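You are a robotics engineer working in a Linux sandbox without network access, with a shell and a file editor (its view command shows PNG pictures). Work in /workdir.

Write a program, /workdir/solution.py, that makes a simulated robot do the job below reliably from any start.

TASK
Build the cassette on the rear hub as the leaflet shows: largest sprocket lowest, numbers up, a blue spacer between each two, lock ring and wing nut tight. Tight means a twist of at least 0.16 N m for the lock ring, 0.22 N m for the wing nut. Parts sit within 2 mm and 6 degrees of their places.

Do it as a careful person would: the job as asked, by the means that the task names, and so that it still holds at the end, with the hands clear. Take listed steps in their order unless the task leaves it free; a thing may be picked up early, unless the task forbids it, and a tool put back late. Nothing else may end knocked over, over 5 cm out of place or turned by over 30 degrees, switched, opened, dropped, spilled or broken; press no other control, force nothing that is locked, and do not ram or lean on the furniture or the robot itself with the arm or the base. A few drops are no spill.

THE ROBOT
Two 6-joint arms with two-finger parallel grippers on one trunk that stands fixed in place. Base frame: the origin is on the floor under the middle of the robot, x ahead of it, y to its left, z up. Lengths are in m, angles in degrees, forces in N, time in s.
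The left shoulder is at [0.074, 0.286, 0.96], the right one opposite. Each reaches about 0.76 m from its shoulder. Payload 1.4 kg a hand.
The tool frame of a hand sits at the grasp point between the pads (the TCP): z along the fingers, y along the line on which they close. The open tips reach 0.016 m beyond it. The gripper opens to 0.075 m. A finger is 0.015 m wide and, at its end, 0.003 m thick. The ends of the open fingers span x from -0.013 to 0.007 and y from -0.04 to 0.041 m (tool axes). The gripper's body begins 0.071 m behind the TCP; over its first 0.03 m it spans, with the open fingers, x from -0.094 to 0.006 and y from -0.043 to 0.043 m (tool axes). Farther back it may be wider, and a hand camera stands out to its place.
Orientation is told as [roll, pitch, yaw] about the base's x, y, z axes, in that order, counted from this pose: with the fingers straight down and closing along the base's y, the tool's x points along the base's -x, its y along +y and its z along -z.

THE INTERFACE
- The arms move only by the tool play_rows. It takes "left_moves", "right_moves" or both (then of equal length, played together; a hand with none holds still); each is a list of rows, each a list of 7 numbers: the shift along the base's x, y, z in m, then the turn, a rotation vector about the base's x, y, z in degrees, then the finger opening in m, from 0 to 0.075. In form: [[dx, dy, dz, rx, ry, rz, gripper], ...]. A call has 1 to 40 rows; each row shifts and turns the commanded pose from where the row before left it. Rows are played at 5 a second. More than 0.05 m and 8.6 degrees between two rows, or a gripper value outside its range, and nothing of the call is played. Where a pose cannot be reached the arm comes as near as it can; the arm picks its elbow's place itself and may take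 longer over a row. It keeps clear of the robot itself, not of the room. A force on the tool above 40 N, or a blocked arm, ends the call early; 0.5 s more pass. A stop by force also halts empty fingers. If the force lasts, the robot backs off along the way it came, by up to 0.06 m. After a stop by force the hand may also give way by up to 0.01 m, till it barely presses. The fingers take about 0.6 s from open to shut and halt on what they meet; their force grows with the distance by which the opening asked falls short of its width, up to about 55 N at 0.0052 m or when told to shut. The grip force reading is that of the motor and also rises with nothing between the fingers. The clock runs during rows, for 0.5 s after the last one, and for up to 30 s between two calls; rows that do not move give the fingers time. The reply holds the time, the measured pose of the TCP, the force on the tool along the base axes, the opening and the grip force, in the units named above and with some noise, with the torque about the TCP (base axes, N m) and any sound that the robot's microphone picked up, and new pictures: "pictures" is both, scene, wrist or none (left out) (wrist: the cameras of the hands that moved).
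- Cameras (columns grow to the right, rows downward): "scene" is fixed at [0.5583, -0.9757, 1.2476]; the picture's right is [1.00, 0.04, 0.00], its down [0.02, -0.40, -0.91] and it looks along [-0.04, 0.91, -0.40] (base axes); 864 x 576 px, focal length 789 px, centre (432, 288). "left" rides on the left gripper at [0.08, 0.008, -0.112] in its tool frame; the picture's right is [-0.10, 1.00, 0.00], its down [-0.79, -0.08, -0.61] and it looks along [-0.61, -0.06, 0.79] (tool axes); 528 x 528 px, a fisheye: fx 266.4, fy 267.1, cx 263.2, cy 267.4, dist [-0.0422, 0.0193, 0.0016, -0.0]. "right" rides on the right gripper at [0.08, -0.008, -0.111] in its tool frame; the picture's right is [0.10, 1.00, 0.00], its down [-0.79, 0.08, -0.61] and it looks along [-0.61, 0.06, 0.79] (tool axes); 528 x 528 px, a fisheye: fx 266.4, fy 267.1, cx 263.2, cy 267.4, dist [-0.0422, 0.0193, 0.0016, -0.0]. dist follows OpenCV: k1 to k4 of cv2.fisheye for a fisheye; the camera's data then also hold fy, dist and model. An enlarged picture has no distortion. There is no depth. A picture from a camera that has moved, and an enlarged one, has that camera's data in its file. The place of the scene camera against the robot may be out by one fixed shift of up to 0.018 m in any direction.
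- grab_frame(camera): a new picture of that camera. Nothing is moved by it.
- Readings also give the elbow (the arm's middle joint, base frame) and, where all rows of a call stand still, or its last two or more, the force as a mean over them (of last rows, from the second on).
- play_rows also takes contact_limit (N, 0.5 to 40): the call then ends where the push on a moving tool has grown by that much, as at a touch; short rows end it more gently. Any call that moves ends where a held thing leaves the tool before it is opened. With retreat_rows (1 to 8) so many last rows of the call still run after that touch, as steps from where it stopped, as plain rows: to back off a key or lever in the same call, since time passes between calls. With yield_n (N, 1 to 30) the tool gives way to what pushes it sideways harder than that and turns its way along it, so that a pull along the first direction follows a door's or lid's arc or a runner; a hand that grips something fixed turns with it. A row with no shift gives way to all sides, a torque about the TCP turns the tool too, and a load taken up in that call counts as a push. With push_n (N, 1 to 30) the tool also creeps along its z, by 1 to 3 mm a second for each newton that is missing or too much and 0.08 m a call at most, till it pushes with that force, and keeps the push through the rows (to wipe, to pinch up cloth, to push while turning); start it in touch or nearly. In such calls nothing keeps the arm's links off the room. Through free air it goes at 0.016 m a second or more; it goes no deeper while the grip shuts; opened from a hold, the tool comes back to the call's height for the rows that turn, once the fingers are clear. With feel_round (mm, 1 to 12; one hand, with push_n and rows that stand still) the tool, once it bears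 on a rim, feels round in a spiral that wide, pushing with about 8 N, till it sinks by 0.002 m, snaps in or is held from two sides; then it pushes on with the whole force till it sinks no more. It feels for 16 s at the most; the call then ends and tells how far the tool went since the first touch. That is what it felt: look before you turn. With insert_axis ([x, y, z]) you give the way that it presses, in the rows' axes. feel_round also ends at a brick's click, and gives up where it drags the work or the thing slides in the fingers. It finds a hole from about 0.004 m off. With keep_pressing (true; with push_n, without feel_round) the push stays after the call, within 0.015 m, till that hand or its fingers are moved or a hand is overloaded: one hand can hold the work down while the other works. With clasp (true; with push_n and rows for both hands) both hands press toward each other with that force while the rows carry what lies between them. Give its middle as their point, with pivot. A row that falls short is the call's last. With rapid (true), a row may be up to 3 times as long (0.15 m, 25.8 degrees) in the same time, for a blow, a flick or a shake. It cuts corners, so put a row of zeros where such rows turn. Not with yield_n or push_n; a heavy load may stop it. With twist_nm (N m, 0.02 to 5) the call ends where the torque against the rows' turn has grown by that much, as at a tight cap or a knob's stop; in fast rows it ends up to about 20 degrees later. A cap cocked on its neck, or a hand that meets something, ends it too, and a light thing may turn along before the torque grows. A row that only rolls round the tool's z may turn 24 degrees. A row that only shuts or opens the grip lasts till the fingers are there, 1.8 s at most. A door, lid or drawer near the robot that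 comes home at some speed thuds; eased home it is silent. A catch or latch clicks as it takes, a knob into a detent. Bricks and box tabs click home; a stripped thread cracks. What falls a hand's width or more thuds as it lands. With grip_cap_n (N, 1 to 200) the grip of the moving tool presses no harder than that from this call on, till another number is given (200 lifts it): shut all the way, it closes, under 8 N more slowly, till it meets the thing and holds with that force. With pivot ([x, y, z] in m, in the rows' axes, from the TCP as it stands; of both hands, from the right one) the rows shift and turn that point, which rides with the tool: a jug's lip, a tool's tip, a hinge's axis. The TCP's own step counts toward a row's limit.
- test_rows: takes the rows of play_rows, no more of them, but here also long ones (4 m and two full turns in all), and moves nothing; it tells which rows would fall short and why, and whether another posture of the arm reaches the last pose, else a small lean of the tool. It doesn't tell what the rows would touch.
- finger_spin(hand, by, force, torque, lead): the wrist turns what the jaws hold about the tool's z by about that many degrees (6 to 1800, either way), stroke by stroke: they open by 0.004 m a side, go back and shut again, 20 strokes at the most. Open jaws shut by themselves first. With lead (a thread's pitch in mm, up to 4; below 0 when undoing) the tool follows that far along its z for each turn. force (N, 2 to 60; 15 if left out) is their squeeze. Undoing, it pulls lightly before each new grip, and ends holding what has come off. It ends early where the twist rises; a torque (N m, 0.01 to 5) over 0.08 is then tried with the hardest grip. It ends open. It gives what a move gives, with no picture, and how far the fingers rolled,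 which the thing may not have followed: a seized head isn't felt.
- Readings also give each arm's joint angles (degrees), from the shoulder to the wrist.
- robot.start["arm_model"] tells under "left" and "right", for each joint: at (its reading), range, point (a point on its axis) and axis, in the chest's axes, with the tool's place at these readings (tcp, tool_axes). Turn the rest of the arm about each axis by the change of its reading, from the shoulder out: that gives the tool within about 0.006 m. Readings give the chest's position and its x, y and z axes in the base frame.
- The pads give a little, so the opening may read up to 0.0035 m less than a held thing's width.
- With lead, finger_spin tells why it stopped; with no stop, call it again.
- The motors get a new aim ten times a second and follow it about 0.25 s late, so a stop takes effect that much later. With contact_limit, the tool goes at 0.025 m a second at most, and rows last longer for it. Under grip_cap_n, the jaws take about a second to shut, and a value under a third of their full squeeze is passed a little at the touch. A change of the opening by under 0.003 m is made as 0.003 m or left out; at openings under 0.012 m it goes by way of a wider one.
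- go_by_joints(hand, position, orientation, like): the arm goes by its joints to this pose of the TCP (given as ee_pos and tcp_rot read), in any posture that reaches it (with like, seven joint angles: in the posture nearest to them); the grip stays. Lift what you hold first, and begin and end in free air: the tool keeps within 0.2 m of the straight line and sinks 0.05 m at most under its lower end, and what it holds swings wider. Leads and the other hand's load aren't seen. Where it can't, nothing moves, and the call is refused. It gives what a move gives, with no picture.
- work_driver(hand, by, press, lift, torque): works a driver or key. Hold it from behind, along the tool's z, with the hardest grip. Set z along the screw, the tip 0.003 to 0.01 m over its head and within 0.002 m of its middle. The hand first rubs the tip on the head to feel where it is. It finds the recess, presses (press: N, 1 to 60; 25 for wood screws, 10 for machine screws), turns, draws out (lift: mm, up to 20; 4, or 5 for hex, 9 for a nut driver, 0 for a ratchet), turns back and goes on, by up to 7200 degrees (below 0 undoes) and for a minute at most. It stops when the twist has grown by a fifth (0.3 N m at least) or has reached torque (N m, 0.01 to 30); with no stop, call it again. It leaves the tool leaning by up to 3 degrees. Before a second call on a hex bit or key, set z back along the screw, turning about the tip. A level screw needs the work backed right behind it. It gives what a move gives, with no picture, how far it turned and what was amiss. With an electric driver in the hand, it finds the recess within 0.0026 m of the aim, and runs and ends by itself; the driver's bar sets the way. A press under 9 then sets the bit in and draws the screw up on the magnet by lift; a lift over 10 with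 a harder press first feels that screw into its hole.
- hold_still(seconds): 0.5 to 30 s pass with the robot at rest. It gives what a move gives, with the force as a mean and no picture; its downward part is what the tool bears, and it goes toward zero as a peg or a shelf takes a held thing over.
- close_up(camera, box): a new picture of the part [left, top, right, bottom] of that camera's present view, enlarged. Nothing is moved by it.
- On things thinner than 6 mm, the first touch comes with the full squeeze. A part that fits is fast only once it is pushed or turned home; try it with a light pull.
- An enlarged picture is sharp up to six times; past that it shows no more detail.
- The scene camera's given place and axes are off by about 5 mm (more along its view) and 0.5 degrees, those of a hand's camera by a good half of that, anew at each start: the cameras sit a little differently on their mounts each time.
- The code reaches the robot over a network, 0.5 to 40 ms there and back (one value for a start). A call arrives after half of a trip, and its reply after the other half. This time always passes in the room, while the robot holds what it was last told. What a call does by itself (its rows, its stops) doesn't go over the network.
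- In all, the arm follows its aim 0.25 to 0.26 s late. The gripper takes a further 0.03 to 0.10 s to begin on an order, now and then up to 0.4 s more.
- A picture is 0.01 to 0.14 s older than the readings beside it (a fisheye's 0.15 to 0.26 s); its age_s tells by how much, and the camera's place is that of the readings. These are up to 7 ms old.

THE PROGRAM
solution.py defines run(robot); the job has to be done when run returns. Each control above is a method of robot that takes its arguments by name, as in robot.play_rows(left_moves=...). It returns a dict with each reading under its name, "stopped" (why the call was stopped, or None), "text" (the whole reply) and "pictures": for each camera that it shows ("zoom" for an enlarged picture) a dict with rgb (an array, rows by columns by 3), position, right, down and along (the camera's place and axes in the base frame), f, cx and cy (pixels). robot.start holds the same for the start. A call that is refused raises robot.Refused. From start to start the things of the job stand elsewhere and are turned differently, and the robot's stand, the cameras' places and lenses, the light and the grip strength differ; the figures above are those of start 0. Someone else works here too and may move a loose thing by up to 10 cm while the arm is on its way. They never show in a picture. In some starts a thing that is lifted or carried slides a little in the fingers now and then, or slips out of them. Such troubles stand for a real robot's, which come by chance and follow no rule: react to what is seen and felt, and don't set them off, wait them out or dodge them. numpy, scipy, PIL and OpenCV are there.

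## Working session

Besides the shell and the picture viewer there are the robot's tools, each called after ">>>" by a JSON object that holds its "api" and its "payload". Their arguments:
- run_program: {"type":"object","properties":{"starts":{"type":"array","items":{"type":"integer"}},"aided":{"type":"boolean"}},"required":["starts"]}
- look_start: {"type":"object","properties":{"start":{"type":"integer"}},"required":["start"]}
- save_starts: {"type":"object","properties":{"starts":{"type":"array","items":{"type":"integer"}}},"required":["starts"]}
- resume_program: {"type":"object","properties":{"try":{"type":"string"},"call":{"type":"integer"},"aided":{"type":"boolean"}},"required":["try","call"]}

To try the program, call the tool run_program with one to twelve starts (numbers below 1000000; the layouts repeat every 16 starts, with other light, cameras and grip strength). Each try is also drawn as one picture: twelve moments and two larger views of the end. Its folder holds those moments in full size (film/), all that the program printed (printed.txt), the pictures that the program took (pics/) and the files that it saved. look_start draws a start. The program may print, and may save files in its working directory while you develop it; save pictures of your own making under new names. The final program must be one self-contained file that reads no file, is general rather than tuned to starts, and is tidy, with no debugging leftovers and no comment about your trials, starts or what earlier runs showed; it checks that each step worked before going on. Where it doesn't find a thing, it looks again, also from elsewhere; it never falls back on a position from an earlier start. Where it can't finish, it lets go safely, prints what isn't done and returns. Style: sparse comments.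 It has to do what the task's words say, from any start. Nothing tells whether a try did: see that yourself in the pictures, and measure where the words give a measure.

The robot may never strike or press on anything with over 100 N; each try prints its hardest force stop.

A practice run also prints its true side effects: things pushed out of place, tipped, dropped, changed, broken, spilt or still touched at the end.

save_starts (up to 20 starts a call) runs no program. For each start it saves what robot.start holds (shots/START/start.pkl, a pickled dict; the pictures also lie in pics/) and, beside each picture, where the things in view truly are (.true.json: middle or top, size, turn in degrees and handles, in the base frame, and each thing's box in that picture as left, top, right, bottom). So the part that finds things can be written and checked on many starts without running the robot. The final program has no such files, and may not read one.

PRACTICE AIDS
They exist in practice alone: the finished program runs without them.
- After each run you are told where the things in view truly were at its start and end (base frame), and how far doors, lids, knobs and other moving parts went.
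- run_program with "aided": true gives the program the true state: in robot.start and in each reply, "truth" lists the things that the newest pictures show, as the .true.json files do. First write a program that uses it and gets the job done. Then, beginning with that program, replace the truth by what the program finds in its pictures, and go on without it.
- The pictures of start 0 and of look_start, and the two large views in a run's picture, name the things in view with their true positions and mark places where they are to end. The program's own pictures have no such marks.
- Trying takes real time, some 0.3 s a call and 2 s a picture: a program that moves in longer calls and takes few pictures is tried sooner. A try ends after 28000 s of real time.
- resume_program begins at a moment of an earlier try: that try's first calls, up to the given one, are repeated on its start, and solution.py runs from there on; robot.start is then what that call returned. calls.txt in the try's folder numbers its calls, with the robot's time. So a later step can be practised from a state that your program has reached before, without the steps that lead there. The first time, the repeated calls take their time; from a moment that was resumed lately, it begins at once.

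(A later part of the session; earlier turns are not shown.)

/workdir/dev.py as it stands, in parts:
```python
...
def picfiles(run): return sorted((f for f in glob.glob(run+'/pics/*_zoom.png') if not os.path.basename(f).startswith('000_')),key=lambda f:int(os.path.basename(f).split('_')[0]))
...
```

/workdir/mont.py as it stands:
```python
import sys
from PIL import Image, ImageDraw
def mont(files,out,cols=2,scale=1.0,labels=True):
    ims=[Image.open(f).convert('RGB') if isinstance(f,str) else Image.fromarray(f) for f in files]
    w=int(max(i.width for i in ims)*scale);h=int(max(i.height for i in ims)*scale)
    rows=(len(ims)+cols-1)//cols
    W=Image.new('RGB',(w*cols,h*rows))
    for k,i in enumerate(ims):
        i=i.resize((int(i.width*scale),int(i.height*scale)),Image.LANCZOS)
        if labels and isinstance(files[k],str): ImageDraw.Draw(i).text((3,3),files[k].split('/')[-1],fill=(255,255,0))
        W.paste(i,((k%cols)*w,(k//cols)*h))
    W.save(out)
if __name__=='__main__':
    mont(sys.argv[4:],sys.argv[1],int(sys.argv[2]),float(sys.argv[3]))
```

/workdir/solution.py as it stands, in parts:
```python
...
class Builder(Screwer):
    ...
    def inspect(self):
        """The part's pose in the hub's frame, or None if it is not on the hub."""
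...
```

View /tmp/m.png

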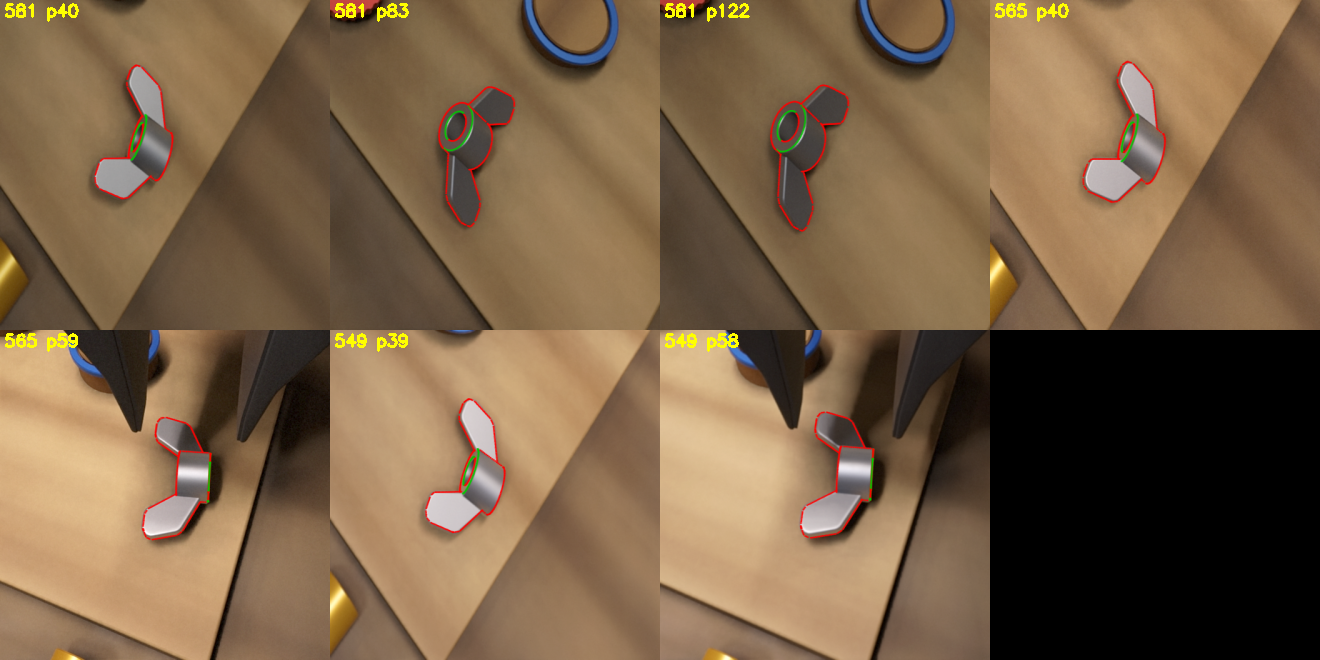

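```bash
cd /workdir && (timeout 560 python3 - 0 5 6 7 < dry.py) 2>&1 | grep -v tightened | tail; ./final.sh go && cp -r src old/src_056 && cp solution.py old/solution_056.py; diff old/solution_054.py solution.py
```

```text
ValueError: max() iterable argument is empty
Traceback (most recent call last):
  File "solution_src", line 1203, in survey
  File "solution_src", line 1162, in scan
  File "solution_src", line 947, in calibrate
ValueError: max() iterable argument is empty
0 17 t 1027 calls 745  {} ['NOT ON HUB', 'STROKES left 45 100', 'TROUBLE the lock ring does not go on', 'TROUBLE the sleeve is not where it was']
5 17 t 944 calls 705  {} ['NOT ON HUB', 'STROKES left 10 190', 'TROUBLE the lock ring does not go on', 'TROUBLE the sleeve is not where it was']
6 17 t 1003 calls 776  {} ['NOT ON HUB', 'STROKES left 25 60', 'STROKES left 45 130', 'TROUBLE the lock ring does not go on', 'TROUBLE the sleeve is not where it was']
7 17 t 962 calls 709  {} ['NOT ON HUB', 'STROKES left 10 190', 'TROUBLE the lock ring does not go on', 'TROUBLE the sleeve is not where it was']
lines 2267 longest 130 leftovers []
never used []
506a507
> NUT_RESTS = (90, 0), (90, 17), (90, -17), (126, 0)  # tilt and roll
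628a630,632
>     def fallen(self, point, yaw, tip, roll):
>         return flat(point, yaw) @ Pose(R=rot(X * tip) @ rot(Z * roll)) @ Pose(-self.middle)
> 
630,634c634,636
<         middle = Pose(-self.middle)
<         tips = [(45, 0), (68, 0), (90, 0), (90, 17), (90, -17), (112, 0), (135, 0)] if self.period else [(90, 0)]
<         return self.turned(flat(point) @ middle, apart=2.5 * MM) + [
<             flat(point, yaw) @ Pose(R=rot(X * tip) @ rot(Z * roll)) @ middle
<             for tip, roll in tips for yaw in range(0, 360 if self.period else 180, 15)]
---
>         tips = [*NUT_RESTS, (45, 0), (68, 0), (108, 0), (145, 0)] if self.period else [(90, 0)]
>         return self.turned(flat(point - self.middle), apart=2.5 * MM) + [
>             self.fallen(point, yaw, *tip) for tip in tips for yaw in range(0, 360 if self.period else 180, 15)]
656a659
>         """The ways in which a nut can rest have much the same outline, so each is tried."""
658c661,669
<         return locate(views, self.shape, guesses, radius, slack, others, tries=6)
---
>         fits = [locate(views, self.shape, guesses, radius, slack, others, tries=6)]
>         first = fits[0].pose
>         for rest in NUT_RESTS if self.period and first.tilt > 60 else ():
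>             turns = [self.fallen(first @ self.middle, azimuth(first.R[:, 2]) + turn, *rest) for turn in (90, 78, 102, 66, 114)]
>             fits.append(locate(views, self.shape, turns, 0.012, slack, others))
>         for fit in fits:
>             seen, whole = (len(self.shape.edges(views[0], fit.pose, screens)[0]) for screens in (others, ()))
>             fit.score *= min(1.0, seen / (0.6 * whole + 1))
>         return max(fits, key=lambda fit: fit.score + 0.03 * (fit is fits[0]))
1266a1278
> ON_TIPS = 108  # a nut that is tilted farther rests on both wing tips
1335c1347
<     R, beyond = np.c_[x, np.cross(z, x), z], (6 * MM - TIP_WIDTH / 2 * cos(lean)) / sin(lean)
---
>     R, beyond = np.c_[x, np.cross(z, x), z], (7.5 * MM - TIP_WIDTH / 2 * cos(lean)) / sin(lean)
1339c1351,1364
< def end_hold(part, side, down, lean):
---
> def underside(pose):
>     """The side of a lying nut's wings that faces the bench."""
>     return -np.sign(pose.R[2, 1]) * Y
> 
> 
> def once_gripped(part, pose):
>     """A part's pose when the fingers have closed on it: they tip a nut that rests on both wing tips onto its side."""
>     if not is_winged(part) or pose.tilt < ON_TIPS:
>         return pose
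>     rim = pose @ (part.height * Z + part.radius * underside(pose))
>     return pose.turned(heading(azimuth(pose.R[:, 2]) - 90) * (pose.tilt - 90), rim)
> 
> 
> def end_hold(part, pose, side, lean):
1341,1343c1366,1368
<     z = rot(Z * (lean - 90)) @ down
<     R = np.c_[np.cross(side * Z, z), side * Z, z]
<     return Hold(Pose(part.height / 2 * Z - R @ (14.5 * MM * Z), R), part.height + MM, 25, 8 * MM)
---
>     z, tip = rot(Z * (lean - 90)) @ underside(pose), pose.inv @ once_gripped(part, pose)
>     R, clear = np.c_[np.cross(side * Z, z), side * Z, z], 8 * MM + 1.7 * part.radius * sin(tip.tilt)
>     return Hold(tip @ Pose(part.height / 2 * Z - R @ (14.5 * MM * Z), R), part.height + MM, 25, clear)
1354,1355c1379
<         return holds + [end_hold(part, side, -np.sign(pose.R[2, 1]) * Y, 90 + way * (lean - 64))
<                         for side in (1, -1) for way in (1, -1)]
---
>         return holds + [end_hold(part, pose, side, 90 + way * (lean - 64)) for side in (1, -1) for way in (1, -1)]
1361,1362c1385,1386
<         raised = [side for side in (1, -1) if side * pose.R[2, 0] > -0.12 and lean > 70]
<         return [wing_hold(side, -np.sign(pose.R[2, 1]) * Y, lean) for side in raised]
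---
>         raised = [side for side in (1, -1) if side * pose.R[2, 0] > -0.12 and lean > 70 and pose.tilt < ON_TIPS]
>         return [wing_hold(side, underside(pose), lean) for side in raised]
1489c1513
<             grasp = (self.best_grasp(move @ part.pose, self.onto_hub)
---
>             grasp = (self.best_grasp(move @ once_gripped(part, part.pose), self.onto_hub)
1502,1503c1526,1528
<         guesses = part.turned(part.pose, 35 if is_lying(part, part.pose) else 15)
<         for radius, tilt in ((0.016, 3), (0.035, 10)):
---
>         alike = part.turned(part.pose, 35 if is_lying(part, part.pose) else 15)
>         anyhow = [(part.postures(part.pose @ part.middle), 0.035, 10)] if isinstance(part, Tall) else []
>         for guesses, radius, tilt in [(alike, 0.016, 3), (alike, 0.035, 10), *anyhow]:
1513a1539
>             self.tried = []
1571c1597
<         arm, part = self.arm, self.part
---
>         arm, part, planned = self.arm, self.part, self.part.pose
1573,1575c1599,1600
<         self.tried.append((arm, part.pose @ self.hold.tool))
<         self.approach(part.pose @ self.hold.tool)
<         self.tried.pop()
---
>         self.tried.append((arm, planned @ self.hold.tool))
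>         self.approach(planned @ self.hold.tool)
1576a1602,1604
>         self.tried.pop()
>         if (planned.inv @ part.pose).tilt > 22:
>             raise Failed(f"the {part.name} lies otherwise than it seemed")
1585c1613,1614
<         self.source, self.held = part.pose, arm.pose.inv @ part.pose
---
>         self.source = part.pose = once_gripped(part, part.pose)
>         self.held = arm.pose.inv @ part.pose
```

```bash
cd /workdir && cat dry.py
```

```text
"""dry run of the logic with a perfect arm and vision that returns its guess"""
import dev, sys, pickle, traceback
from dev import *
class Fake:
    class Refused(Exception): pass
    def __init__(s,b):
        s.b=b; s.pose={h:a.read for h,a in b.arms.items()}; s.w={h:.075 for h in HANDS}; s.t=0; s.tw=0; s.short={}; s.n=0
    def reply(s,stopped=None):
        d=dict(stopped=stopped,text='')
        for h in HANDS:
            m=s.pose[h].R@DOWN
            d.update({h+'_tcp_rot':[atan(m[2,1],m[2,2]),-np.degrees(np.arcsin(np.clip(m[2,0],-1,1))),atan(m[1,0],m[0,0])],h+'_ee_pos':s.pose[h].p,h+'_width':s.w[h],h+'_wrist_force':[0]*3,h+'_wrist_torque':[0,0,.5*(s.b.arms[h].opening==0)]})
        return d
    def play_rows(s,left_moves=None,right_moves=None,**k):
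        h,rows=('left',left_moves) if left_moves else ('right',right_moves); assert 1<=len(rows)<=40; s.n+=1
        for r in np.array(rows):
            if norm(r[:3])>.05 or norm(r[3:6])>8.6: print('REFUSED',r); raise s.Refused('row too long')
            s.pose[h]=Pose(s.pose[h].p+r[:3],rot(r[3:6])@s.pose[h].R); s.t+=.2
            if inverse(s.b.arms[h].base,s.pose[h])[1]<-1: s.note(h)
        s.t+=.5; s.w[h]=r[6] or s.b.hold.width-.0015
        if 'twist_nm' in k:
            s.tw+=1
            if s.b.site.inv@s.pose[h]@s.b.hold.tool.inv@np.zeros(3)@Z<s.b.part.seat+.0003: return s.reply('torque')
        return s.reply()
    def note(s,h):
        q,sp=inverse(s.b.arms[h].base,s.pose[h]); key=(s.b.part.name[:5],'<'.join(f.name for f in traceback.extract_stack()[::-1][3:6]),'j%d'%np.minimum(q-LOW,HIGH-q).argmin())
        s.short[key]=min(s.short.get(key,0),round(sp))
    def close_up(s,camera,box):
        a=s.b.arms[camera]; c=s.pose[camera]@a.given_mount
        return dict(pictures=dict(zoom=dict(rgb=np.zeros((32,32,3),np.uint8),position=c.p,right=c.R[:,0],down=c.R[:,1],along=c.R[:,2],f=900,cx=16,cy=16)))
class F:
    def __init__(s,p): s.pose,s.score=p,.9
dev.locate=lambda views,shape,guesses,*a,**k: F(guesses[len(guesses)//2] if len(guesses)<40 else guesses[0])
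dev.Sprocket.find=lambda s,views,guesses,*a,**k: dev.locate(views,None,guesses)
dev.Part.has_colour=lambda *a:True
msgs=[]
dev.log=lambda *a: msgs.append(' '.join(map(str,a))) if a[0] in('STROKES','TROUBLE','  MISS','NOT ON HUB') or 'STRAY' in a[0] else None
def make(i,rng=None):
    b=synthetic(i,rng); r=Fake(b)
    for a in b.arms.values(): a.robot=r
    b.go(b.arms['left'],b.choose_post(b.hub.p)); b.post,b.hub_by_readings=b.arms['left'].aim,b.hub
    return b,r
if __name__=='__main__':
  for i in map(int,sys.argv[1:]):
    b,r=make(i); msgs.clear()
    try:
        for p in b.parts: b.mount(p)
        b.stand_back()
    except Exception: traceback.print_exc(limit=-3)
    print(i,len(b.built),'t %.0f calls %d '%(r.t,r.n),r.short,sorted(m for m in set(msgs) if 'MISS' not in m)[:5])
```

```bash
cd /workdir && sed -i 's/f=900,cx=16/f=14,cx=16/' dry.py && (timeout 560 python3 - 0 1 5 6 7 12 < dry.py) 2>&1 | grep -v tightened | tail; cmp final.py solution.py && echo same
```

```text
0 20 t 1398 calls 975  {} ['STROKES left 45 100', 'TROUBLE the lock ring does not go on']
1 20 t 1367 calls 963  {} ['STROKES left 35 100', 'STROKES left 40 120', 'TROUBLE the lock ring does not go on']
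5 20 t 1230 calls 862  {} ['STROKES left 10 190', 'TROUBLE the lock ring does not go on']
6 20 t 1343 calls 999  {} ['STROKES left 25 60', 'STROKES left 35 100', 'STROKES left 45 130', 'TROUBLE the lock ring does not go on']
7 20 t 1249 calls 866  {} ['STROKES left 10 190', 'TROUBLE the lock ring does not go on']
12 20 t 1364 calls 963  {} ['STROKES left 35 100', 'STROKES left 40 120', 'TROUBLE the lock ring does not go on']
same
```

>>> {"api": "run_program", "payload": {"starts": [592,593,595,597,598,599,601,602,603,604,605,608]}}

```text
start 592: the program ran to its end; ended at 2509 s after 1832 calls; force stops 0; side effects: none; picture: runs/056_start592/film.png
truly, at the start (base frame, m): rear hub middle [0.544, 0.0, 0.829], turned -90.0 degrees; spoke guard middle [0.65, 0.346, 0.762], turned -88.0 degrees; thirty-two tooth sprocket middle [0.655, 0.186, 0.762], turned -88.0 degrees; spacer middle [0.535, -0.211, 0.764], turned -90.0 degrees; twenty-eight tooth sprocket middle [0.49, 0.346, 0.762], turned -88.0 degrees; spacer middle [0.535, -0.291, 0.764], turned -90.0 degrees; twenty-four tooth sprocket middle [0.489, 0.181, 0.762], turned -88.0 degrees; spacer middle [0.435, -0.126, 0.764], turned -90.0 degrees; twenty-one tooth sprocket middle [0.618, -0.137, 0.762], turned -90.0 degrees; spacer middle [0.46, -0.196, 0.764], turned -90.0 degrees; eighteen tooth sprocket middle [0.622, -0.367, 0.762], turned -90.0 degrees; spacer middle [0.468, -0.266, 0.764], turned -90.0 degrees; sixteen tooth sprocket middle [0.625, -0.255, 0.762], turned -90.0 degrees; spacer middle [0.455, -0.336, 0.764], turned -90.0 degrees; fourteen tooth sprocket middle [0.512, -0.127, 0.762], turned -90.0 degrees; spacer middle [0.388, -0.181, 0.764], turned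 -90.0 degrees
truly, at the end (base frame, m): rear hub middle [0.544, 0.0, 0.829], turned -90.0 degrees; spoke guard middle [0.544, -0.001, 0.853], turned -89.0 degrees; thirty-two tooth sprocket middle [0.544, 0.002, 0.855], turned -89.0 degrees; spacer middle [0.545, -0.001, 0.867], turned -71.0 degrees; twenty-eight tooth sprocket middle [0.544, 0.001, 0.86], turned -91.0 degrees; spacer middle [0.545, -0.001, 0.881], turned -60.0 degrees; twenty-four tooth sprocket middle [0.543, 0.001, 0.864], turned -51.0 degrees; spacer middle [0.544, -0.001, 0.862], turned -71.0 degrees; twenty-one tooth sprocket middle [0.543, 0.001, 0.869], turned -51.0 degrees; spacer middle [0.544, -0.001, 0.872], turned -71.0 degrees; eighteen tooth sprocket middle [0.543, -0.001, 0.874], turned 29.0 degrees; spacer middle [0.544, -0.001, 0.885], turned -70.0 degrees; sixteen tooth sprocket middle [0.544, 0.001, 0.878], turned -51.0 degrees; spacer middle [0.544, -0.001, 0.876], turned -60.0 degrees; fourteen tooth sprocket middle [0.544, 0.001, 0.883], turned -90.0 degrees; spacer middle [0.544, -0.001, 0.857], turned -81.0 degrees
The lock ring is tightened to 0.37 N m.
The wing nut is tightened to 0.51 N m.
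The cassette is built.

start 593: the program ran to its end; ended at 2598 s after 1898 calls; force stops 0; side effects: none; picture: runs/056_start593/film.png
truly, at the start (base frame, m): rear hub middle [0.54, 0.05, 0.829], turned -90.0 degrees; spoke guard middle [0.581, 0.41, 0.762], turned -96.0 degrees; thirty-two tooth sprocket middle [0.564, 0.251, 0.762], turned -96.0 degrees; spacer middle [0.539, -0.162, 0.764], turned -89.0 degrees; twenty-eight tooth sprocket middle [0.423, 0.432, 0.762], turned -96.0 degrees; spacer middle [0.539, -0.242, 0.764], turned -89.0 degrees; twenty-four tooth sprocket middle [0.399, 0.269, 0.762], turned -96.0 degrees; spacer middle [0.438, -0.078, 0.764], turned -89.0 degrees; twenty-one tooth sprocket middle [0.621, -0.087, 0.762], turned -89.0 degrees; spacer middle [0.463, -0.147, 0.764], turned -89.0 degrees; eighteen tooth sprocket middle [0.627, -0.317, 0.762], turned -89.0 degrees; spacer middle [0.472, -0.217, 0.764], turned -89.0 degrees; sixteen tooth sprocket middle [0.629, -0.205, 0.762], turned -89.0 degrees; spacer middle [0.46, -0.288, 0.764], turned -89.0 degrees; fourteen tooth sprocket middle [0.515, -0.078, 0.762], turned -89.0 degrees; spacer middle [0.391, -0.133, 0.764], turned -89.0 degrees
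truly, at the end (base frame, m): rear hub middle [0.54, 0.05, 0.829], turned -90.0 degrees; spoke guard middle [0.54, 0.05, 0.853], turned -102.0 degrees; thirty-two tooth sprocket middle [0.54, 0.052, 0.855], turned -90.0 degrees; twenty-eight tooth sprocket middle [0.54, 0.052, 0.86], turned -90.0 degrees; spacer middle [0.54, 0.049, 0.885], turned -60.0 degrees; twenty-four tooth sprocket middle [0.54, 0.051, 0.864], turned -90.0 degrees; spacer middle [0.54, 0.049, 0.872], turned -71.0 degrees; twenty-one tooth sprocket middle [0.539, 0.05, 0.869], turned -11.0 degrees; spacer middle [0.541, 0.049, 0.867], turned -72.0 degrees; eighteen tooth sprocket middle [0.539, 0.05, 0.874], turned -10.0 degrees; spacer middle [0.54, 0.049, 0.862], turned -60.0 degrees; sixteen tooth sprocket middle [0.54, 0.051, 0.878], turned -90.0 degrees; spacer middle [0.54, 0.049, 0.881], turned -50.0 degrees; fourteen tooth sprocket middle [0.54, 0.051, 0.883], turned -90.0 degrees; spacer middle [0.541, 0.049, 0.857], turned -71.0 degrees; twelve tooth sprocket middle [0.54, 0.05, 0.888], turned -52.0 degrees
The lock ring is tightened to 0.45 N m.
The wing nut is tightened to 0.42 N m.
The cassette is built.

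start 595: the program ran to its end; ended at 2357 s after 1711 calls; force stops 0; side effects: none; picture: runs/056_start595/film.png
truly, at the start (base frame, m): rear hub middle [0.49, 0.15, 0.829], turned -90.0 degrees; spoke guard middle [0.591, 0.484, 0.762], turned -89.0 degrees; thirty-two tooth sprocket middle [0.595, 0.324, 0.762], turned -89.0 degrees; spacer middle [0.507, -0.066, 0.764], turned -93.0 degrees; twenty-eight tooth sprocket middle [0.432, 0.485, 0.762], turned -89.0 degrees; spacer middle [0.503, -0.146, 0.764], turned -93.0 degrees; twenty-four tooth sprocket middle [0.429, 0.32, 0.762], turned -89.0 degrees; spacer middle [0.412, 0.024, 0.764], turned -93.0 degrees; twenty-one tooth sprocket middle [0.594, 0.003, 0.762], turned -93.0 degrees; spacer middle [0.433, -0.047, 0.764], turned -93.0 degrees; eighteen tooth sprocket middle [0.586, -0.227, 0.762], turned -93.0 degrees; spacer middle [0.437, -0.118, 0.764], turned -93.0 degrees; sixteen tooth sprocket middle [0.595, -0.115, 0.762], turned -93.0 degrees; spacer middle [0.42, -0.187, 0.764], turned -93.0 degrees; fourteen tooth sprocket middle [0.489, 0.018, 0.762], turned -93.0 degrees; spacer middle [0.362, -0.028, 0.764], turned -93.0 degrees
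truly, at the end (base frame, m): rear hub middle [0.49, 0.15, 0.829], turned -90.0 degrees; spoke guard middle [0.49, 0.15, 0.853], turned -107.0 degrees; thirty-two tooth sprocket middle [0.491, 0.151, 0.855], turned -130.0 degrees; twenty-eight tooth sprocket middle [0.491, 0.151, 0.86], turned -130.0 degrees; spacer middle [0.49, 0.149, 0.885], turned -70.0 degrees; twenty-four tooth sprocket middle [0.491, 0.15, 0.864], turned -170.0 degrees; spacer middle [0.49, 0.149, 0.872], turned -73.0 degrees; twenty-one tooth sprocket middle [0.49, 0.151, 0.869], turned -90.0 degrees; spacer middle [0.49, 0.149, 0.876], turned -71.0 degrees; eighteen tooth sprocket middle [0.489, 0.151, 0.874], turned -90.0 degrees; spacer middle [0.49, 0.149, 0.862], turned -64.0 degrees; sixteen tooth sprocket middle [0.489, 0.15, 0.878], turned -51.0 degrees; spacer middle [0.49, 0.149, 0.857], turned -63.0 degrees; fourteen tooth sprocket middle [0.49, 0.15, 0.883], turned -130.0 degrees; spacer middle [0.49, 0.149, 0.867], turned -63.0 degrees; twelve tooth sprocket middle [0.489, 0.15, 0.888], turned -51.0 degrees
The lock ring is tightened to 0.50 N m.
The wing nut is tightened to 0.43 N m.
The cassette is built.

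start 597: the program ran to its end; ended at 2203 s after 1613 calls; force stops 0; side effects: none; picture: runs/056_start597/film.png
truly, at the start (base frame, m): rear hub middle [0.438, 0.152, 0.829], turned -88.0 degrees; spoke guard middle [0.568, 0.498, 0.762], turned -90.0 degrees; thirty-two tooth sprocket middle [0.569, 0.338, 0.762], turned -90.0 degrees; spacer middle [0.435, -0.061, 0.764], turned -90.0 degrees; twenty-eight tooth sprocket middle [0.41, 0.503, 0.762], turned -90.0 degrees; spacer middle [0.435, -0.141, 0.764], turned -90.0 degrees; twenty-four tooth sprocket middle [0.403, 0.338, 0.762], turned -90.0 degrees; spacer middle [0.335, 0.024, 0.764], turned -90.0 degrees; twenty-one tooth sprocket middle [0.518, 0.013, 0.762], turned -90.0 degrees; spacer middle [0.36, -0.046, 0.764], turned -90.0 degrees; eighteen tooth sprocket middle [0.522, -0.217, 0.762], turned -90.0 degrees; spacer middle [0.368, -0.116, 0.764], turned -90.0 degrees; sixteen tooth sprocket middle [0.525, -0.105, 0.762], turned -90.0 degrees; spacer middle [0.355, -0.186, 0.764], turned -90.0 degrees; fourteen tooth sprocket middle [0.412, 0.023, 0.762], turned -90.0 degrees; spacer middle [0.288, -0.031, 0.764], turned -90.0 degrees
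truly, at the end (base frame, m): rear hub middle [0.438, 0.152, 0.829], turned -89.0 degrees; spoke guard middle [0.438, 0.152, 0.853], turned -107.0 degrees; thirty-two tooth sprocket middle [0.438, 0.154, 0.855], turned -88.0 degrees; spacer middle [0.439, 0.151, 0.881], turned -58.0 degrees; twenty-eight tooth sprocket middle [0.438, 0.154, 0.86], turned -88.0 degrees; spacer middle [0.439, 0.151, 0.862], turned -62.0 degrees; twenty-four tooth sprocket middle [0.437, 0.153, 0.864], turned -48.0 degrees; spacer middle [0.439, 0.151, 0.885], turned -69.0 degrees; twenty-one tooth sprocket middle [0.438, 0.153, 0.869], turned -88.0 degrees; spacer middle [0.439, 0.151, 0.872], turned -58.0 degrees; eighteen tooth sprocket middle [0.437, 0.152, 0.874], turned -9.0 degrees; spacer middle [0.439, 0.152, 0.857], turned -60.0 degrees; sixteen tooth sprocket middle [0.438, 0.153, 0.878], turned -48.0 degrees; spacer middle [0.439, 0.152, 0.867], turned -50.0 degrees; fourteen tooth sprocket middle [0.439, 0.152, 0.883], turned -168.0 degrees; spacer middle [0.439, 0.151, 0.876], turned -59.0 degrees
The lock ring is tightened to 0.47 N m.
The wing nut is tightened to 0.45 N m.
The cassette is built.

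start 598: the program ran to its end; ended at 2336 s after 1771 calls; force stops 0; side effects: none; picture: runs/056_start598/film.png
truly, at the start (base frame, m): rear hub middle [0.575, 0.15, 0.829], turned 164.0 degrees; spoke guard middle [0.583, 0.476, 0.762], turned -95.0 degrees; thirty-two tooth sprocket middle [0.57, 0.317, 0.762], turned -95.0 degrees; spacer middle [0.557, -0.064, 0.764], turned -90.0 degrees; twenty-eight tooth sprocket middle [0.425, 0.494, 0.762], turned -95.0 degrees; spacer middle [0.558, -0.144, 0.764], turned -90.0 degrees; twenty-four tooth sprocket middle [0.404, 0.33, 0.762], turned -95.0 degrees; spacer middle [0.457, 0.02, 0.764], turned -90.0 degrees; twenty-one tooth sprocket middle [0.64, 0.011, 0.762], turned -90.0 degrees; spacer middle [0.482, -0.05, 0.764], turned -90.0 degrees; eighteen tooth sprocket middle [0.645, -0.22, 0.762], turned -90.0 degrees; spacer middle [0.491, -0.119, 0.764], turned -90.0 degrees; sixteen tooth sprocket middle [0.647, -0.108, 0.762], turned -90.0 degrees; spacer middle [0.478, -0.19, 0.764], turned -90.0 degrees; fourteen tooth sprocket middle [0.534, 0.019, 0.762], turned -90.0 degrees; spacer middle [0.41, -0.035, 0.764], turned -90.0 degrees
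truly, at the end (base frame, m): rear hub middle [0.574, 0.149, 0.829], turned 164.0 degrees; spoke guard middle [0.575, 0.149, 0.853], turned -107.0 degrees; thirty-two tooth sprocket middle [0.575, 0.151, 0.855], turned -116.0 degrees; twenty-eight tooth sprocket middle [0.575, 0.151, 0.86], turned -116.0 degrees; spacer middle [0.574, 0.148, 0.885], turned -66.0 degrees; twenty-four tooth sprocket middle [0.575, 0.15, 0.864], turned -116.0 degrees; spacer middle [0.575, 0.148, 0.862], turned -76.0 degrees; twenty-one tooth sprocket middle [0.575, 0.15, 0.869], turned -116.0 degrees; spacer middle [0.575, 0.148, 0.881], turned -66.0 degrees; eighteen tooth sprocket middle [0.574, 0.15, 0.874], turned -76.0 degrees; spacer middle [0.575, 0.148, 0.867], turned -66.0 degrees; sixteen tooth sprocket middle [0.574, 0.15, 0.878], turned -77.0 degrees; spacer middle [0.574, 0.149, 0.876], turned -56.0 degrees; fourteen tooth sprocket middle [0.574, 0.15, 0.883], turned -76.0 degrees; spacer middle [0.575, 0.148, 0.857], turned -67.0 degrees; twelve tooth sprocket middle [0.574, 0.15, 0.888], turned -75.0 degrees
The lock ring is tightened to 0.41 N m.
The wing nut is tightened to 0.49 N m.
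The cassette is built.

start 599: the program ran to its end; ended at 2152 s after 1571 calls; force stops 0; side effects: none; picture: runs/056_start599/film.png
truly, at the start (base frame, m): rear hub middle [0.39, 0.15, 0.829], turned -90.0 degrees; spoke guard middle [0.429, 0.489, 0.762], turned -99.0 degrees; thirty-two tooth sprocket middle [0.406, 0.331, 0.762], turned -99.0 degrees; spacer middle [0.424, -0.062, 0.764], turned -92.0 degrees; twenty-eight tooth sprocket middle [0.272, 0.517, 0.762], turned -99.0 degrees; spacer middle [0.421, -0.142, 0.764], turned -92.0 degrees; twenty-four tooth sprocket middle [0.241, 0.355, 0.762], turned -99.0 degrees; spacer middle [0.327, 0.026, 0.764], turned -92.0 degrees; twenty-one tooth sprocket middle [0.509, 0.009, 0.762], turned -92.0 degrees; spacer middle [0.349, -0.045, 0.764], turned -92.0 degrees; eighteen tooth sprocket middle [0.506, -0.221, 0.762], turned -92.0 degrees; spacer middle [0.355, -0.115, 0.764], turned -92.0 degrees; sixteen tooth sprocket middle [0.512, -0.109, 0.762], turned -92.0 degrees; spacer middle [0.34, -0.184, 0.764], turned -92.0 degrees; fourteen tooth sprocket middle [0.403, 0.022, 0.762], turned -92.0 degrees; spacer middle [0.278, -0.027, 0.764], turned -92.0 degrees
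truly, at the end (base frame, m): rear hub middle [0.39, 0.15, 0.829], turned -90.0 degrees; spoke guard middle [0.39, 0.15, 0.853], turned -122.0 degrees; thirty-two tooth sprocket middle [0.39, 0.152, 0.855], turned -89.0 degrees; spacer middle [0.39, 0.149, 0.881], turned -65.0 degrees; twenty-eight tooth sprocket middle [0.392, 0.15, 0.86], turned -169.0 degrees; spacer middle [0.39, 0.149, 0.885], turned -63.0 degrees; twenty-four tooth sprocket middle [0.389, 0.15, 0.864], turned -11.0 degrees; spacer middle [0.39, 0.15, 0.872], turned -83.0 degrees; twenty-one tooth sprocket middle [0.39, 0.151, 0.869], turned -90.0 degrees; spacer middle [0.39, 0.149, 0.876], turned -65.0 degrees; eighteen tooth sprocket middle [0.389, 0.15, 0.874], turned -10.0 degrees; spacer middle [0.39, 0.15, 0.862], turned -52.0 degrees; sixteen tooth sprocket middle [0.389, 0.15, 0.878], turned -50.0 degrees; spacer middle [0.391, 0.149, 0.867], turned -52.0 degrees; fourteen tooth sprocket middle [0.39, 0.151, 0.883], turned -91.0 degrees; spacer middle [0.39, 0.15, 0.857], turned -75.0 degrees
The lock ring is tightened to 0.45 N m.
The wing nut is tightened to 0.46 N m.
The cassette is built.

start 601: the program ran to its end; ended at 2318 s after 1716 calls; force stops 0; side effects: none; picture: runs/056_start601/film.png
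truly, at the start (base frame, m): rear hub middle [0.49, 0.1, 0.829], turned -90.0 degrees; spoke guard middle [0.562, 0.437, 0.762], turned -96.0 degrees; thirty-two tooth sprocket middle [0.547, 0.278, 0.762], turned -96.0 degrees; spacer middle [0.499, -0.112, 0.764], turned -87.0 degrees; twenty-eight tooth sprocket middle [0.405, 0.458, 0.762], turned -96.0 degrees; spacer middle [0.503, -0.192, 0.764], turned -87.0 degrees; twenty-four tooth sprocket middle [0.381, 0.294, 0.762], turned -96.0 degrees; spacer middle [0.395, -0.032, 0.764], turned -87.0 degrees; twenty-one tooth sprocket middle [0.579, -0.034, 0.762], turned -87.0 degrees; spacer middle [0.423, -0.101, 0.764], turned -87.0 degrees; eighteen tooth sprocket middle [0.593, -0.264, 0.762], turned -87.0 degrees; spacer middle [0.435, -0.17, 0.764], turned -87.0 degrees; sixteen tooth sprocket middle [0.591, -0.152, 0.762], turned -87.0 degrees; spacer middle [0.425, -0.241, 0.764], turned -87.0 degrees; fourteen tooth sprocket middle [0.472, -0.03, 0.762], turned -87.0 degrees; spacer middle [0.351, -0.089, 0.764], turned -87.0 degrees
truly, at the end (base frame, m): rear hub middle [0.49, 0.1, 0.829], turned -90.0 degrees; spoke guard middle [0.49, 0.1, 0.853], turned -104.0 degrees; thirty-two tooth sprocket middle [0.49, 0.102, 0.855], turned -91.0 degrees; twenty-eight tooth sprocket middle [0.49, 0.102, 0.86], turned -91.0 degrees; spacer middle [0.49, 0.099, 0.881], turned -114.0 degrees; twenty-four tooth sprocket middle [0.49, 0.101, 0.864], turned -90.0 degrees; spacer middle [0.49, 0.099, 0.872], turned -68.0 degrees; twenty-one tooth sprocket middle [0.489, 0.101, 0.869], turned -51.0 degrees; spacer middle [0.49, 0.099, 0.862], turned -57.0 degrees; eighteen tooth sprocket middle [0.489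, 0.1, 0.874], turned -10.0 degrees; spacer middle [0.49, 0.099, 0.867], turned -69.0 degrees; sixteen tooth sprocket middle [0.489, 0.101, 0.878], turned -50.0 degrees; spacer middle [0.49, 0.099, 0.885], turned -56.0 degrees; fourteen tooth sprocket middle [0.489, 0.1, 0.883], turned -49.0 degrees; spacer middle [0.49, 0.099, 0.857], turned -57.0 degrees; twelve tooth sprocket middle [0.489, 0.101, 0.888], turned -50.0 degrees
The lock ring is tightened to 0.44 N m.
The wing nut is tightened to 0.47 N m.
The cassette is built.

start 602: the program ran to its end; ended at 2483 s after 1808 calls; force stops 0; side effects: none; picture: runs/056_start602/film.png
truly, at the start (base frame, m): rear hub middle [0.54, 0.05, 0.829], turned -90.0 degrees; spoke guard middle [0.589, 0.382, 0.762], turned -88.0 degrees; thirty-two tooth sprocket middle [0.595, 0.222, 0.762], turned -88.0 degrees; spacer middle [0.522, -0.163, 0.764], turned -91.0 degrees; twenty-eight tooth sprocket middle [0.43, 0.382, 0.762], turned -88.0 degrees; spacer middle [0.52, -0.243, 0.764], turned -91.0 degrees; twenty-four tooth sprocket middle [0.429, 0.217, 0.762], turned -88.0 degrees; spacer middle [0.424, -0.076, 0.764], turned -91.0 degrees; twenty-one tooth sprocket middle [0.607, -0.091, 0.762], turned -91.0 degrees; spacer middle [0.447, -0.146, 0.764], turned -91.0 degrees; eighteen tooth sprocket middle [0.605, -0.321, 0.762], turned -91.0 degrees; spacer middle [0.454, -0.217, 0.764], turned -91.0 degrees; sixteen tooth sprocket middle [0.611, -0.21, 0.762], turned -91.0 degrees; spacer middle [0.439, -0.286, 0.764], turned -91.0 degrees; fourteen tooth sprocket middle [0.501, -0.079, 0.762], turned -91.0 degrees; spacer middle [0.376, -0.13, 0.764], turned -91.0 degrees
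truly, at the end (base frame, m): rear hub middle [0.54, 0.049, 0.829], turned -90.0 degrees; spoke guard middle [0.54, 0.049, 0.853], turned -105.0 degrees; thirty-two tooth sprocket middle [0.539, 0.051, 0.855], turned -49.0 degrees; spacer middle [0.54, 0.049, 0.872], turned -71.0 degrees; twenty-eight tooth sprocket middle [0.54, 0.051, 0.86], turned -90.0 degrees; spacer middle [0.54, 0.049, 0.885], turned -59.0 degrees; twenty-four tooth sprocket middle [0.539, 0.051, 0.864], turned -51.0 degrees; spacer middle [0.54, 0.049, 0.862], turned -73.0 degrees; twenty-one tooth sprocket middle [0.539, 0.05, 0.869], turned -11.0 degrees; spacer middle [0.54, 0.049, 0.867], turned -73.0 degrees; eighteen tooth sprocket middle [0.539, 0.05, 0.874], turned -10.0 degrees; spacer middle [0.54, 0.049, 0.876], turned -62.0 degrees; sixteen tooth sprocket middle [0.54, 0.051, 0.878], turned -90.0 degrees; spacer middle [0.54, 0.049, 0.881], turned -52.0 degrees; fourteen tooth sprocket middle [0.54, 0.049, 0.883], turned 110.0 degrees; spacer middle [0.54, 0.049, 0.857], turned -72.0 degrees
The lock ring is tightened to 0.53 N m.
The wing nut is tightened to 0.46 N m.
The cassette is built.

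start 603: the program ran to its end; ended at 2406 s after 1766 calls; force stops 0; side effects: none; picture: runs/056_start603/film.png
truly, at the start (base frame, m): rear hub middle [0.49, 0.1, 0.829], turned -90.0 degrees; spoke guard middle [0.495, 0.427, 0.762], turned -89.0 degrees; thirty-two tooth sprocket middle [0.498, 0.267, 0.762], turned -89.0 degrees; spacer middle [0.492, -0.11, 0.764], turned -88.0 degrees; twenty-eight tooth sprocket middle [0.336, 0.429, 0.762], turned -89.0 degrees; spacer middle [0.494, -0.19, 0.764], turned -88.0 degrees; twenty-four tooth sprocket middle [0.332, 0.264, 0.762], turned -89.0 degrees; spacer middle [0.39, -0.028, 0.764], turned -88.0 degrees; twenty-one tooth sprocket middle [0.573, -0.034, 0.762], turned -88.0 degrees; spacer middle [0.417, -0.097, 0.764], turned -88.0 degrees; eighteen tooth sprocket middle [0.583, -0.264, 0.762], turned -88.0 degrees; spacer middle [0.426, -0.167, 0.764], turned -88.0 degrees; sixteen tooth sprocket middle [0.583, -0.152, 0.762], turned -88.0 degrees; spacer middle [0.415, -0.237, 0.764], turned -88.0 degrees; fourteen tooth sprocket middle [0.467, -0.027, 0.762], turned -88.0 degrees; spacer middle [0.344, -0.084, 0.764], turned -88.0 degrees
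truly, at the end (base frame, m): rear hub middle [0.49, 0.1, 0.829], turned -90.0 degrees; spoke guard middle [0.49, 0.099, 0.853], turned -87.0 degrees; thirty-two tooth sprocket middle [0.489, 0.102, 0.855], turned -51.0 degrees; spacer middle [0.49, 0.099, 0.876], turned -80.0 degrees; twenty-eight tooth sprocket middle [0.491, 0.101, 0.86], turned -130.0 degrees; spacer middle [0.491, 0.099, 0.881], turned -58.0 degrees; twenty-four tooth sprocket middle [0.489, 0.101, 0.864], turned -50.0 degrees; spacer middle [0.49, 0.099, 0.867], turned -78.0 degrees; twenty-one tooth sprocket middle [0.489, 0.1, 0.869], turned -10.0 degrees; spacer middle [0.491, 0.099, 0.862], turned -70.0 degrees; eighteen tooth sprocket middle [0.489, 0.1, 0.874], turned -11.0 degrees; spacer middle [0.49, 0.099, 0.872], turned -69.0 degrees; sixteen tooth sprocket middle [0.489, 0.101, 0.878], turned -50.0 degrees; spacer middle [0.491, 0.099, 0.885], turned -61.0 degrees; fourteen tooth sprocket middle [0.491, 0.101, 0.883], turned -129.0 degrees; spacer middle [0.491, 0.099, 0.857], turned -68.0 degrees
The lock ring is tightened to 0.46 N m.
The wing nut is tightened to 0.45 N m.
The cassette is built.

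start 604: the program ran to its end; ended at 2653 s after 1926 calls; force stops 0; side effects: none; picture: runs/056_start604/film.png
truly, at the start (base frame, m): rear hub middle [0.54, 0.05, 0.829], turned -90.0 degrees; spoke guard middle [0.565, 0.408, 0.762], turned -90.0 degrees; thirty-two tooth sprocket middle [0.567, 0.249, 0.762], turned -90.0 degrees; spacer middle [0.535, -0.161, 0.764], turned -90.0 degrees; twenty-eight tooth sprocket middle [0.406, 0.413, 0.762], turned -90.0 degrees; spacer middle [0.535, -0.241, 0.764], turned -90.0 degrees; twenty-four tooth sprocket middle [0.401, 0.248, 0.762], turned -90.0 degrees; spacer middle [0.435, -0.076, 0.764], turned -90.0 degrees; twenty-one tooth sprocket middle [0.618, -0.087, 0.762], turned -90.0 degrees; spacer middle [0.46, -0.146, 0.764], turned -90.0 degrees; eighteen tooth sprocket middle [0.622, -0.317, 0.762], turned -90.0 degrees; spacer middle [0.468, -0.216, 0.764], turned -90.0 degrees; sixteen tooth sprocket middle [0.625, -0.205, 0.762], turned -90.0 degrees; spacer middle [0.455, -0.286, 0.764], turned -90.0 degrees; fourteen tooth sprocket middle [0.512, -0.077, 0.762], turned -90.0 degrees; spacer middle [0.388, -0.131, 0.764], turned -90.0 degrees
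truly, at the end (base frame, m): rear hub middle [0.537, 0.048, 0.829], turned -87.0 degrees; spoke guard middle [0.537, 0.047, 0.853], turned -123.0 degrees; thirty-two tooth sprocket middle [0.535, 0.049, 0.855], turned -46.0 degrees; twenty-eight tooth sprocket middle [0.537, 0.05, 0.86], turned -87.0 degrees; spacer middle [0.537, 0.047, 0.881], turned -67.0 degrees; twenty-four tooth sprocket middle [0.536, 0.049, 0.864], turned -47.0 degrees; spacer middle [0.537, 0.047, 0.862], turned -77.0 degrees; twenty-one tooth sprocket middle [0.536, 0.048, 0.869], turned -7.0 degrees; spacer middle [0.537, 0.047, 0.867], turned -71.0 degrees; eighteen tooth sprocket middle [0.536, 0.047, 0.874], turned -8.0 degrees; spacer middle [0.537, 0.047, 0.876], turned -76.0 degrees; sixteen tooth sprocket middle [0.537, 0.049, 0.878], turned -87.0 degrees; spacer middle [0.538, 0.047, 0.885], turned -58.0 degrees; fourteen tooth sprocket middle [0.537, 0.048, 0.883], turned -87.0 degrees; spacer middle [0.537, 0.047, 0.857], turned -68.0 degrees; twelve tooth sprocket middle [0.537, 0.048, 0.888], turned -48.0 degrees
The lock ring is tightened to 0.53 N m.
The wing nut is tightened to 0.44 N m.
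The cassette is built.

start 605: the program ran to its end; ended at 2483 s after 1818 calls; force stops 0; side effects: none; picture: runs/056_start605/film.png
truly, at the start (base frame, m): rear hub middle [0.49, 0.05, 0.829], turned -90.0 degrees; spoke guard middle [0.599, 0.39, 0.762], turned -84.0 degrees; thirty-two tooth sprocket middle [0.615, 0.231, 0.762], turned -84.0 degrees; spacer middle [0.496, -0.159, 0.764], turned -90.0 degrees; twenty-eight tooth sprocket middle [0.44, 0.379, 0.762], turned -84.0 degrees; spacer middle [0.496, -0.239, 0.764], turned -90.0 degrees; twenty-four tooth sprocket middle [0.45, 0.214, 0.762], turned -84.0 degrees; spacer middle [0.395, -0.074, 0.764], turned -90.0 degrees; twenty-one tooth sprocket middle [0.578, -0.085, 0.762], turned -90.0 degrees; spacer middle [0.42, -0.144, 0.764], turned -90.0 degrees; eighteen tooth sprocket middle [0.583, -0.315, 0.762], turned -90.0 degrees; spacer middle [0.429, -0.214, 0.764], turned -90.0 degrees; sixteen tooth sprocket middle [0.586, -0.203, 0.762], turned -90.0 degrees; spacer middle [0.416, -0.284, 0.764], turned -90.0 degrees; fourteen tooth sprocket middle [0.472, -0.076, 0.762], turned -90.0 degrees; spacer middle [0.348, -0.13, 0.764], turned -90.0 degrees
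truly, at the end (base frame, m): rear hub middle [0.49, 0.05, 0.829], turned -90.0 degrees; spoke guard middle [0.49, 0.049, 0.853], turned -91.0 degrees; thirty-two tooth sprocket middle [0.49, 0.052, 0.855], turned -91.0 degrees; twenty-eight tooth sprocket middle [0.49, 0.051, 0.86], turned -91.0 degrees; spacer middle [0.49, 0.049, 0.885], turned -57.0 degrees; twenty-four tooth sprocket middle [0.489, 0.05, 0.864], turned -51.0 degrees; spacer middle [0.49, 0.049, 0.867], turned -71.0 degrees; twenty-one tooth sprocket middle [0.489, 0.049, 0.869], turned -9.0 degrees; spacer middle [0.491, 0.049, 0.862], turned -73.0 degrees; eighteen tooth sprocket middle [0.489, 0.05, 0.874], turned -11.0 degrees; spacer middle [0.491, 0.049, 0.872], turned -60.0 degrees; sixteen tooth sprocket middle [0.49, 0.051, 0.878], turned -90.0 degrees; spacer middle [0.49, 0.049, 0.881], turned -51.0 degrees; fourteen tooth sprocket middle [0.49, 0.051, 0.883], turned -91.0 degrees; spacer middle [0.49, 0.049, 0.857], turned -70.0 degrees; twelve tooth sprocket middle [0.49, 0.05, 0.888], turned -51.0 degrees
The lock ring is tightened to 0.44 N m.
The wing nut is tightened to 0.48 N m.
The cassette is built.

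start 608: the program ran to its end; ended at 2522 s after 1818 calls; force stops 0; side effects: none; picture: runs/056_start608/film.png
truly, at the start (base frame, m): rear hub middle [0.544, 0.0, 0.829], turned -90.0 degrees; spoke guard middle [0.65, 0.346, 0.762], turned -88.0 degrees; thirty-two tooth sprocket middle [0.655, 0.186, 0.762], turned -88.0 degrees; spacer middle [0.535, -0.211, 0.764], turned -90.0 degrees; twenty-eight tooth sprocket middle [0.49, 0.346, 0.762], turned -88.0 degrees; spacer middle [0.535, -0.291, 0.764], turned -90.0 degrees; twenty-four tooth sprocket middle [0.489, 0.181, 0.762], turned -88.0 degrees; spacer middle [0.435, -0.126, 0.764], turned -90.0 degrees; twenty-one tooth sprocket middle [0.618, -0.137, 0.762], turned -90.0 degrees; spacer middle [0.46, -0.196, 0.764], turned -90.0 degrees; eighteen tooth sprocket middle [0.622, -0.367, 0.762], turned -90.0 degrees; spacer middle [0.468, -0.266, 0.764], turned -90.0 degrees; sixteen tooth sprocket middle [0.625, -0.255, 0.762], turned -90.0 degrees; spacer middle [0.455, -0.336, 0.764], turned -90.0 degrees; fourteen tooth sprocket middle [0.512, -0.127, 0.762], turned -90.0 degrees; spacer middle [0.388, -0.181, 0.764], turned -90.0 degrees
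truly, at the end (base frame, m): rear hub middle [0.544, 0.0, 0.829], turned -90.0 degrees; spoke guard middle [0.544, 0.0, 0.853], turned -92.0 degrees; thirty-two tooth sprocket middle [0.544, 0.002, 0.855], turned -91.0 degrees; twenty-eight tooth sprocket middle [0.544, 0.001, 0.86], turned -91.0 degrees; spacer middle [0.545, -0.001, 0.885], turned -61.0 degrees; twenty-four tooth sprocket middle [0.543, 0.001, 0.864], turned -51.0 degrees; spacer middle [0.544, -0.001, 0.862], turned -70.0 degrees; twenty-one tooth sprocket middle [0.543, 0.001, 0.869], turned -51.0 degrees; spacer middle [0.544, -0.001, 0.867], turned -70.0 degrees; eighteen tooth sprocket middle [0.543, -0.001, 0.874], turned 29.0 degrees; spacer middle [0.544, -0.001, 0.881], turned -72.0 degrees; sixteen tooth sprocket middle [0.544, 0.001, 0.878], turned -51.0 degrees; spacer middle [0.545, -0.001, 0.876], turned -50.0 degrees; fourteen tooth sprocket middle [0.544, 0.001, 0.883], turned -91.0 degrees; spacer middle [0.544, -0.001, 0.857], turned -81.0 degrees; twelve tooth sprocket middle [0.544, 0.0, 0.888], turned -52.0 degrees
The lock ring is tightened to 0.58 N m.
The wing nut is tightened to 0.50 N m.
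The cassette is built.
```

```bash
cd /workdir && cmp solution.py old/solution_056.py && echo same && ls -d runs/056_start* && cat > /tmp/f.py <<'EOF'
import glob
from dev import *
import inspect
print(inspect.getsource(picfiles)); print(inspect.getsource(mont))
for d in sorted(glob.glob('/workdir/runs/056_start*')):
    import os
    if os.path.isdir(d):
        print(d, picfiles(d)[-1], os.listdir(d))
EOF
python3 - < /tmp/f.py
```

```text
same
runs/056_start592
runs/056_start593
runs/056_start595
runs/056_start597
runs/056_start598
runs/056_start599
runs/056_start601
runs/056_start602
runs/056_start603
runs/056_start604
runs/056_start605
runs/056_start608
def picfiles(run): return sorted((f for f in glob.glob(run+'/pics/*_zoom.png') if not os.path.basename(f).startswith('000_')),key=lambda f:int(os.path.basename(f).split('_')[0]))

def mont(files,out,cols=2,scale=1.0,labels=True):
    ims=[Image.open(f).convert('RGB') if isinstance(f,str) else Image.fromarray(f) for f in files]
    w=int(max(i.width for i in ims)*scale);h=int(max(i.height for i in ims)*scale)
    rows=(len(ims)+cols-1)//cols
    W=Image.new('RGB',(w*cols,h*rows))
    for k,i in enumerate(ims):
        i=i.resize((int(i.width*scale),int(i.height*scale)),Image.LANCZOS)
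        if labels and isinstance(files[k],str): ImageDraw.Draw(i).text((3,3),files[k].split('/')[-1],fill=(255,255,0))
        W.paste(i,((k%cols)*w,(k//cols)*h))
    W.save(out)

/workdir/runs/056_start592 /workdir/runs/056_start592/pics/1902_zoom.png ['film', 'calls.txt', 'solution.py', 'printed.txt', 'pics', 'film.png']
/workdir/runs/056_start593 /workdir/runs/056_start593/pics/1970_zoom.png ['film', 'calls.txt', 'solution.py', 'printed.txt', 'pics', 'film.png']
/workdir/runs/056_start595 /workdir/runs/056_start595/pics/1779_zoom.png ['film', 'calls.txt', 'solution.py', 'printed.txt', 'pics', 'film.png']
/workdir/runs/056_start597 /workdir/runs/056_start597/pics/1680_zoom.png ['film', 'calls.txt', 'solution.py', 'printed.txt', 'pics', 'film.png']
/workdir/runs/056_start598 /workdir/runs/056_start598/pics/1840_zoom.png ['film', 'calls.txt', 'solution.py', 'printed.txt', 'pics', 'film.png']
/workdir/runs/056_start599 /workdir/runs/056_start599/pics/1639_zoom.png ['film', 'calls.txt', 'solution.py', 'printed.txt', 'pics', 'film.png']
/workdir/runs/056_start601 /workdir/runs/056_start601/pics/1784_zoom.png ['film', 'calls.txt', 'solution.py', 'printed.txt', 'pics', 'film.png']
/workdir/runs/056_start602 /workdir/runs/056_start602/pics/1878_zoom.png ['film', 'calls.txt', 'solution.py', 'printed.txt', 'pics', 'film.png']
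/workdir/runs/056_start603 /workdir/runs/056_start603/pics/1836_zoom.png ['film', 'calls.txt', 'solution.py', 'printed.txt', 'pics', 'film.png']
/workdir/runs/056_start604 /workdir/runs/056_start604/pics/1997_zoom.png ['film', 'calls.txt', 'solution.py', 'printed.txt', 'pics', 'film.png']
/workdir/runs/056_start605 /workdir/runs/056_start605/pics/1888_zoom.png ['film', 'calls.txt', 'solution.py', 'printed.txt', 'pics', 'film.png']
/workdir/runs/056_start608 /workdir/runs/056_start608/pics/1888_zoom.png ['film', 'calls.txt', 'solution.py', 'printed.txt', 'pics', 'film.png']
```

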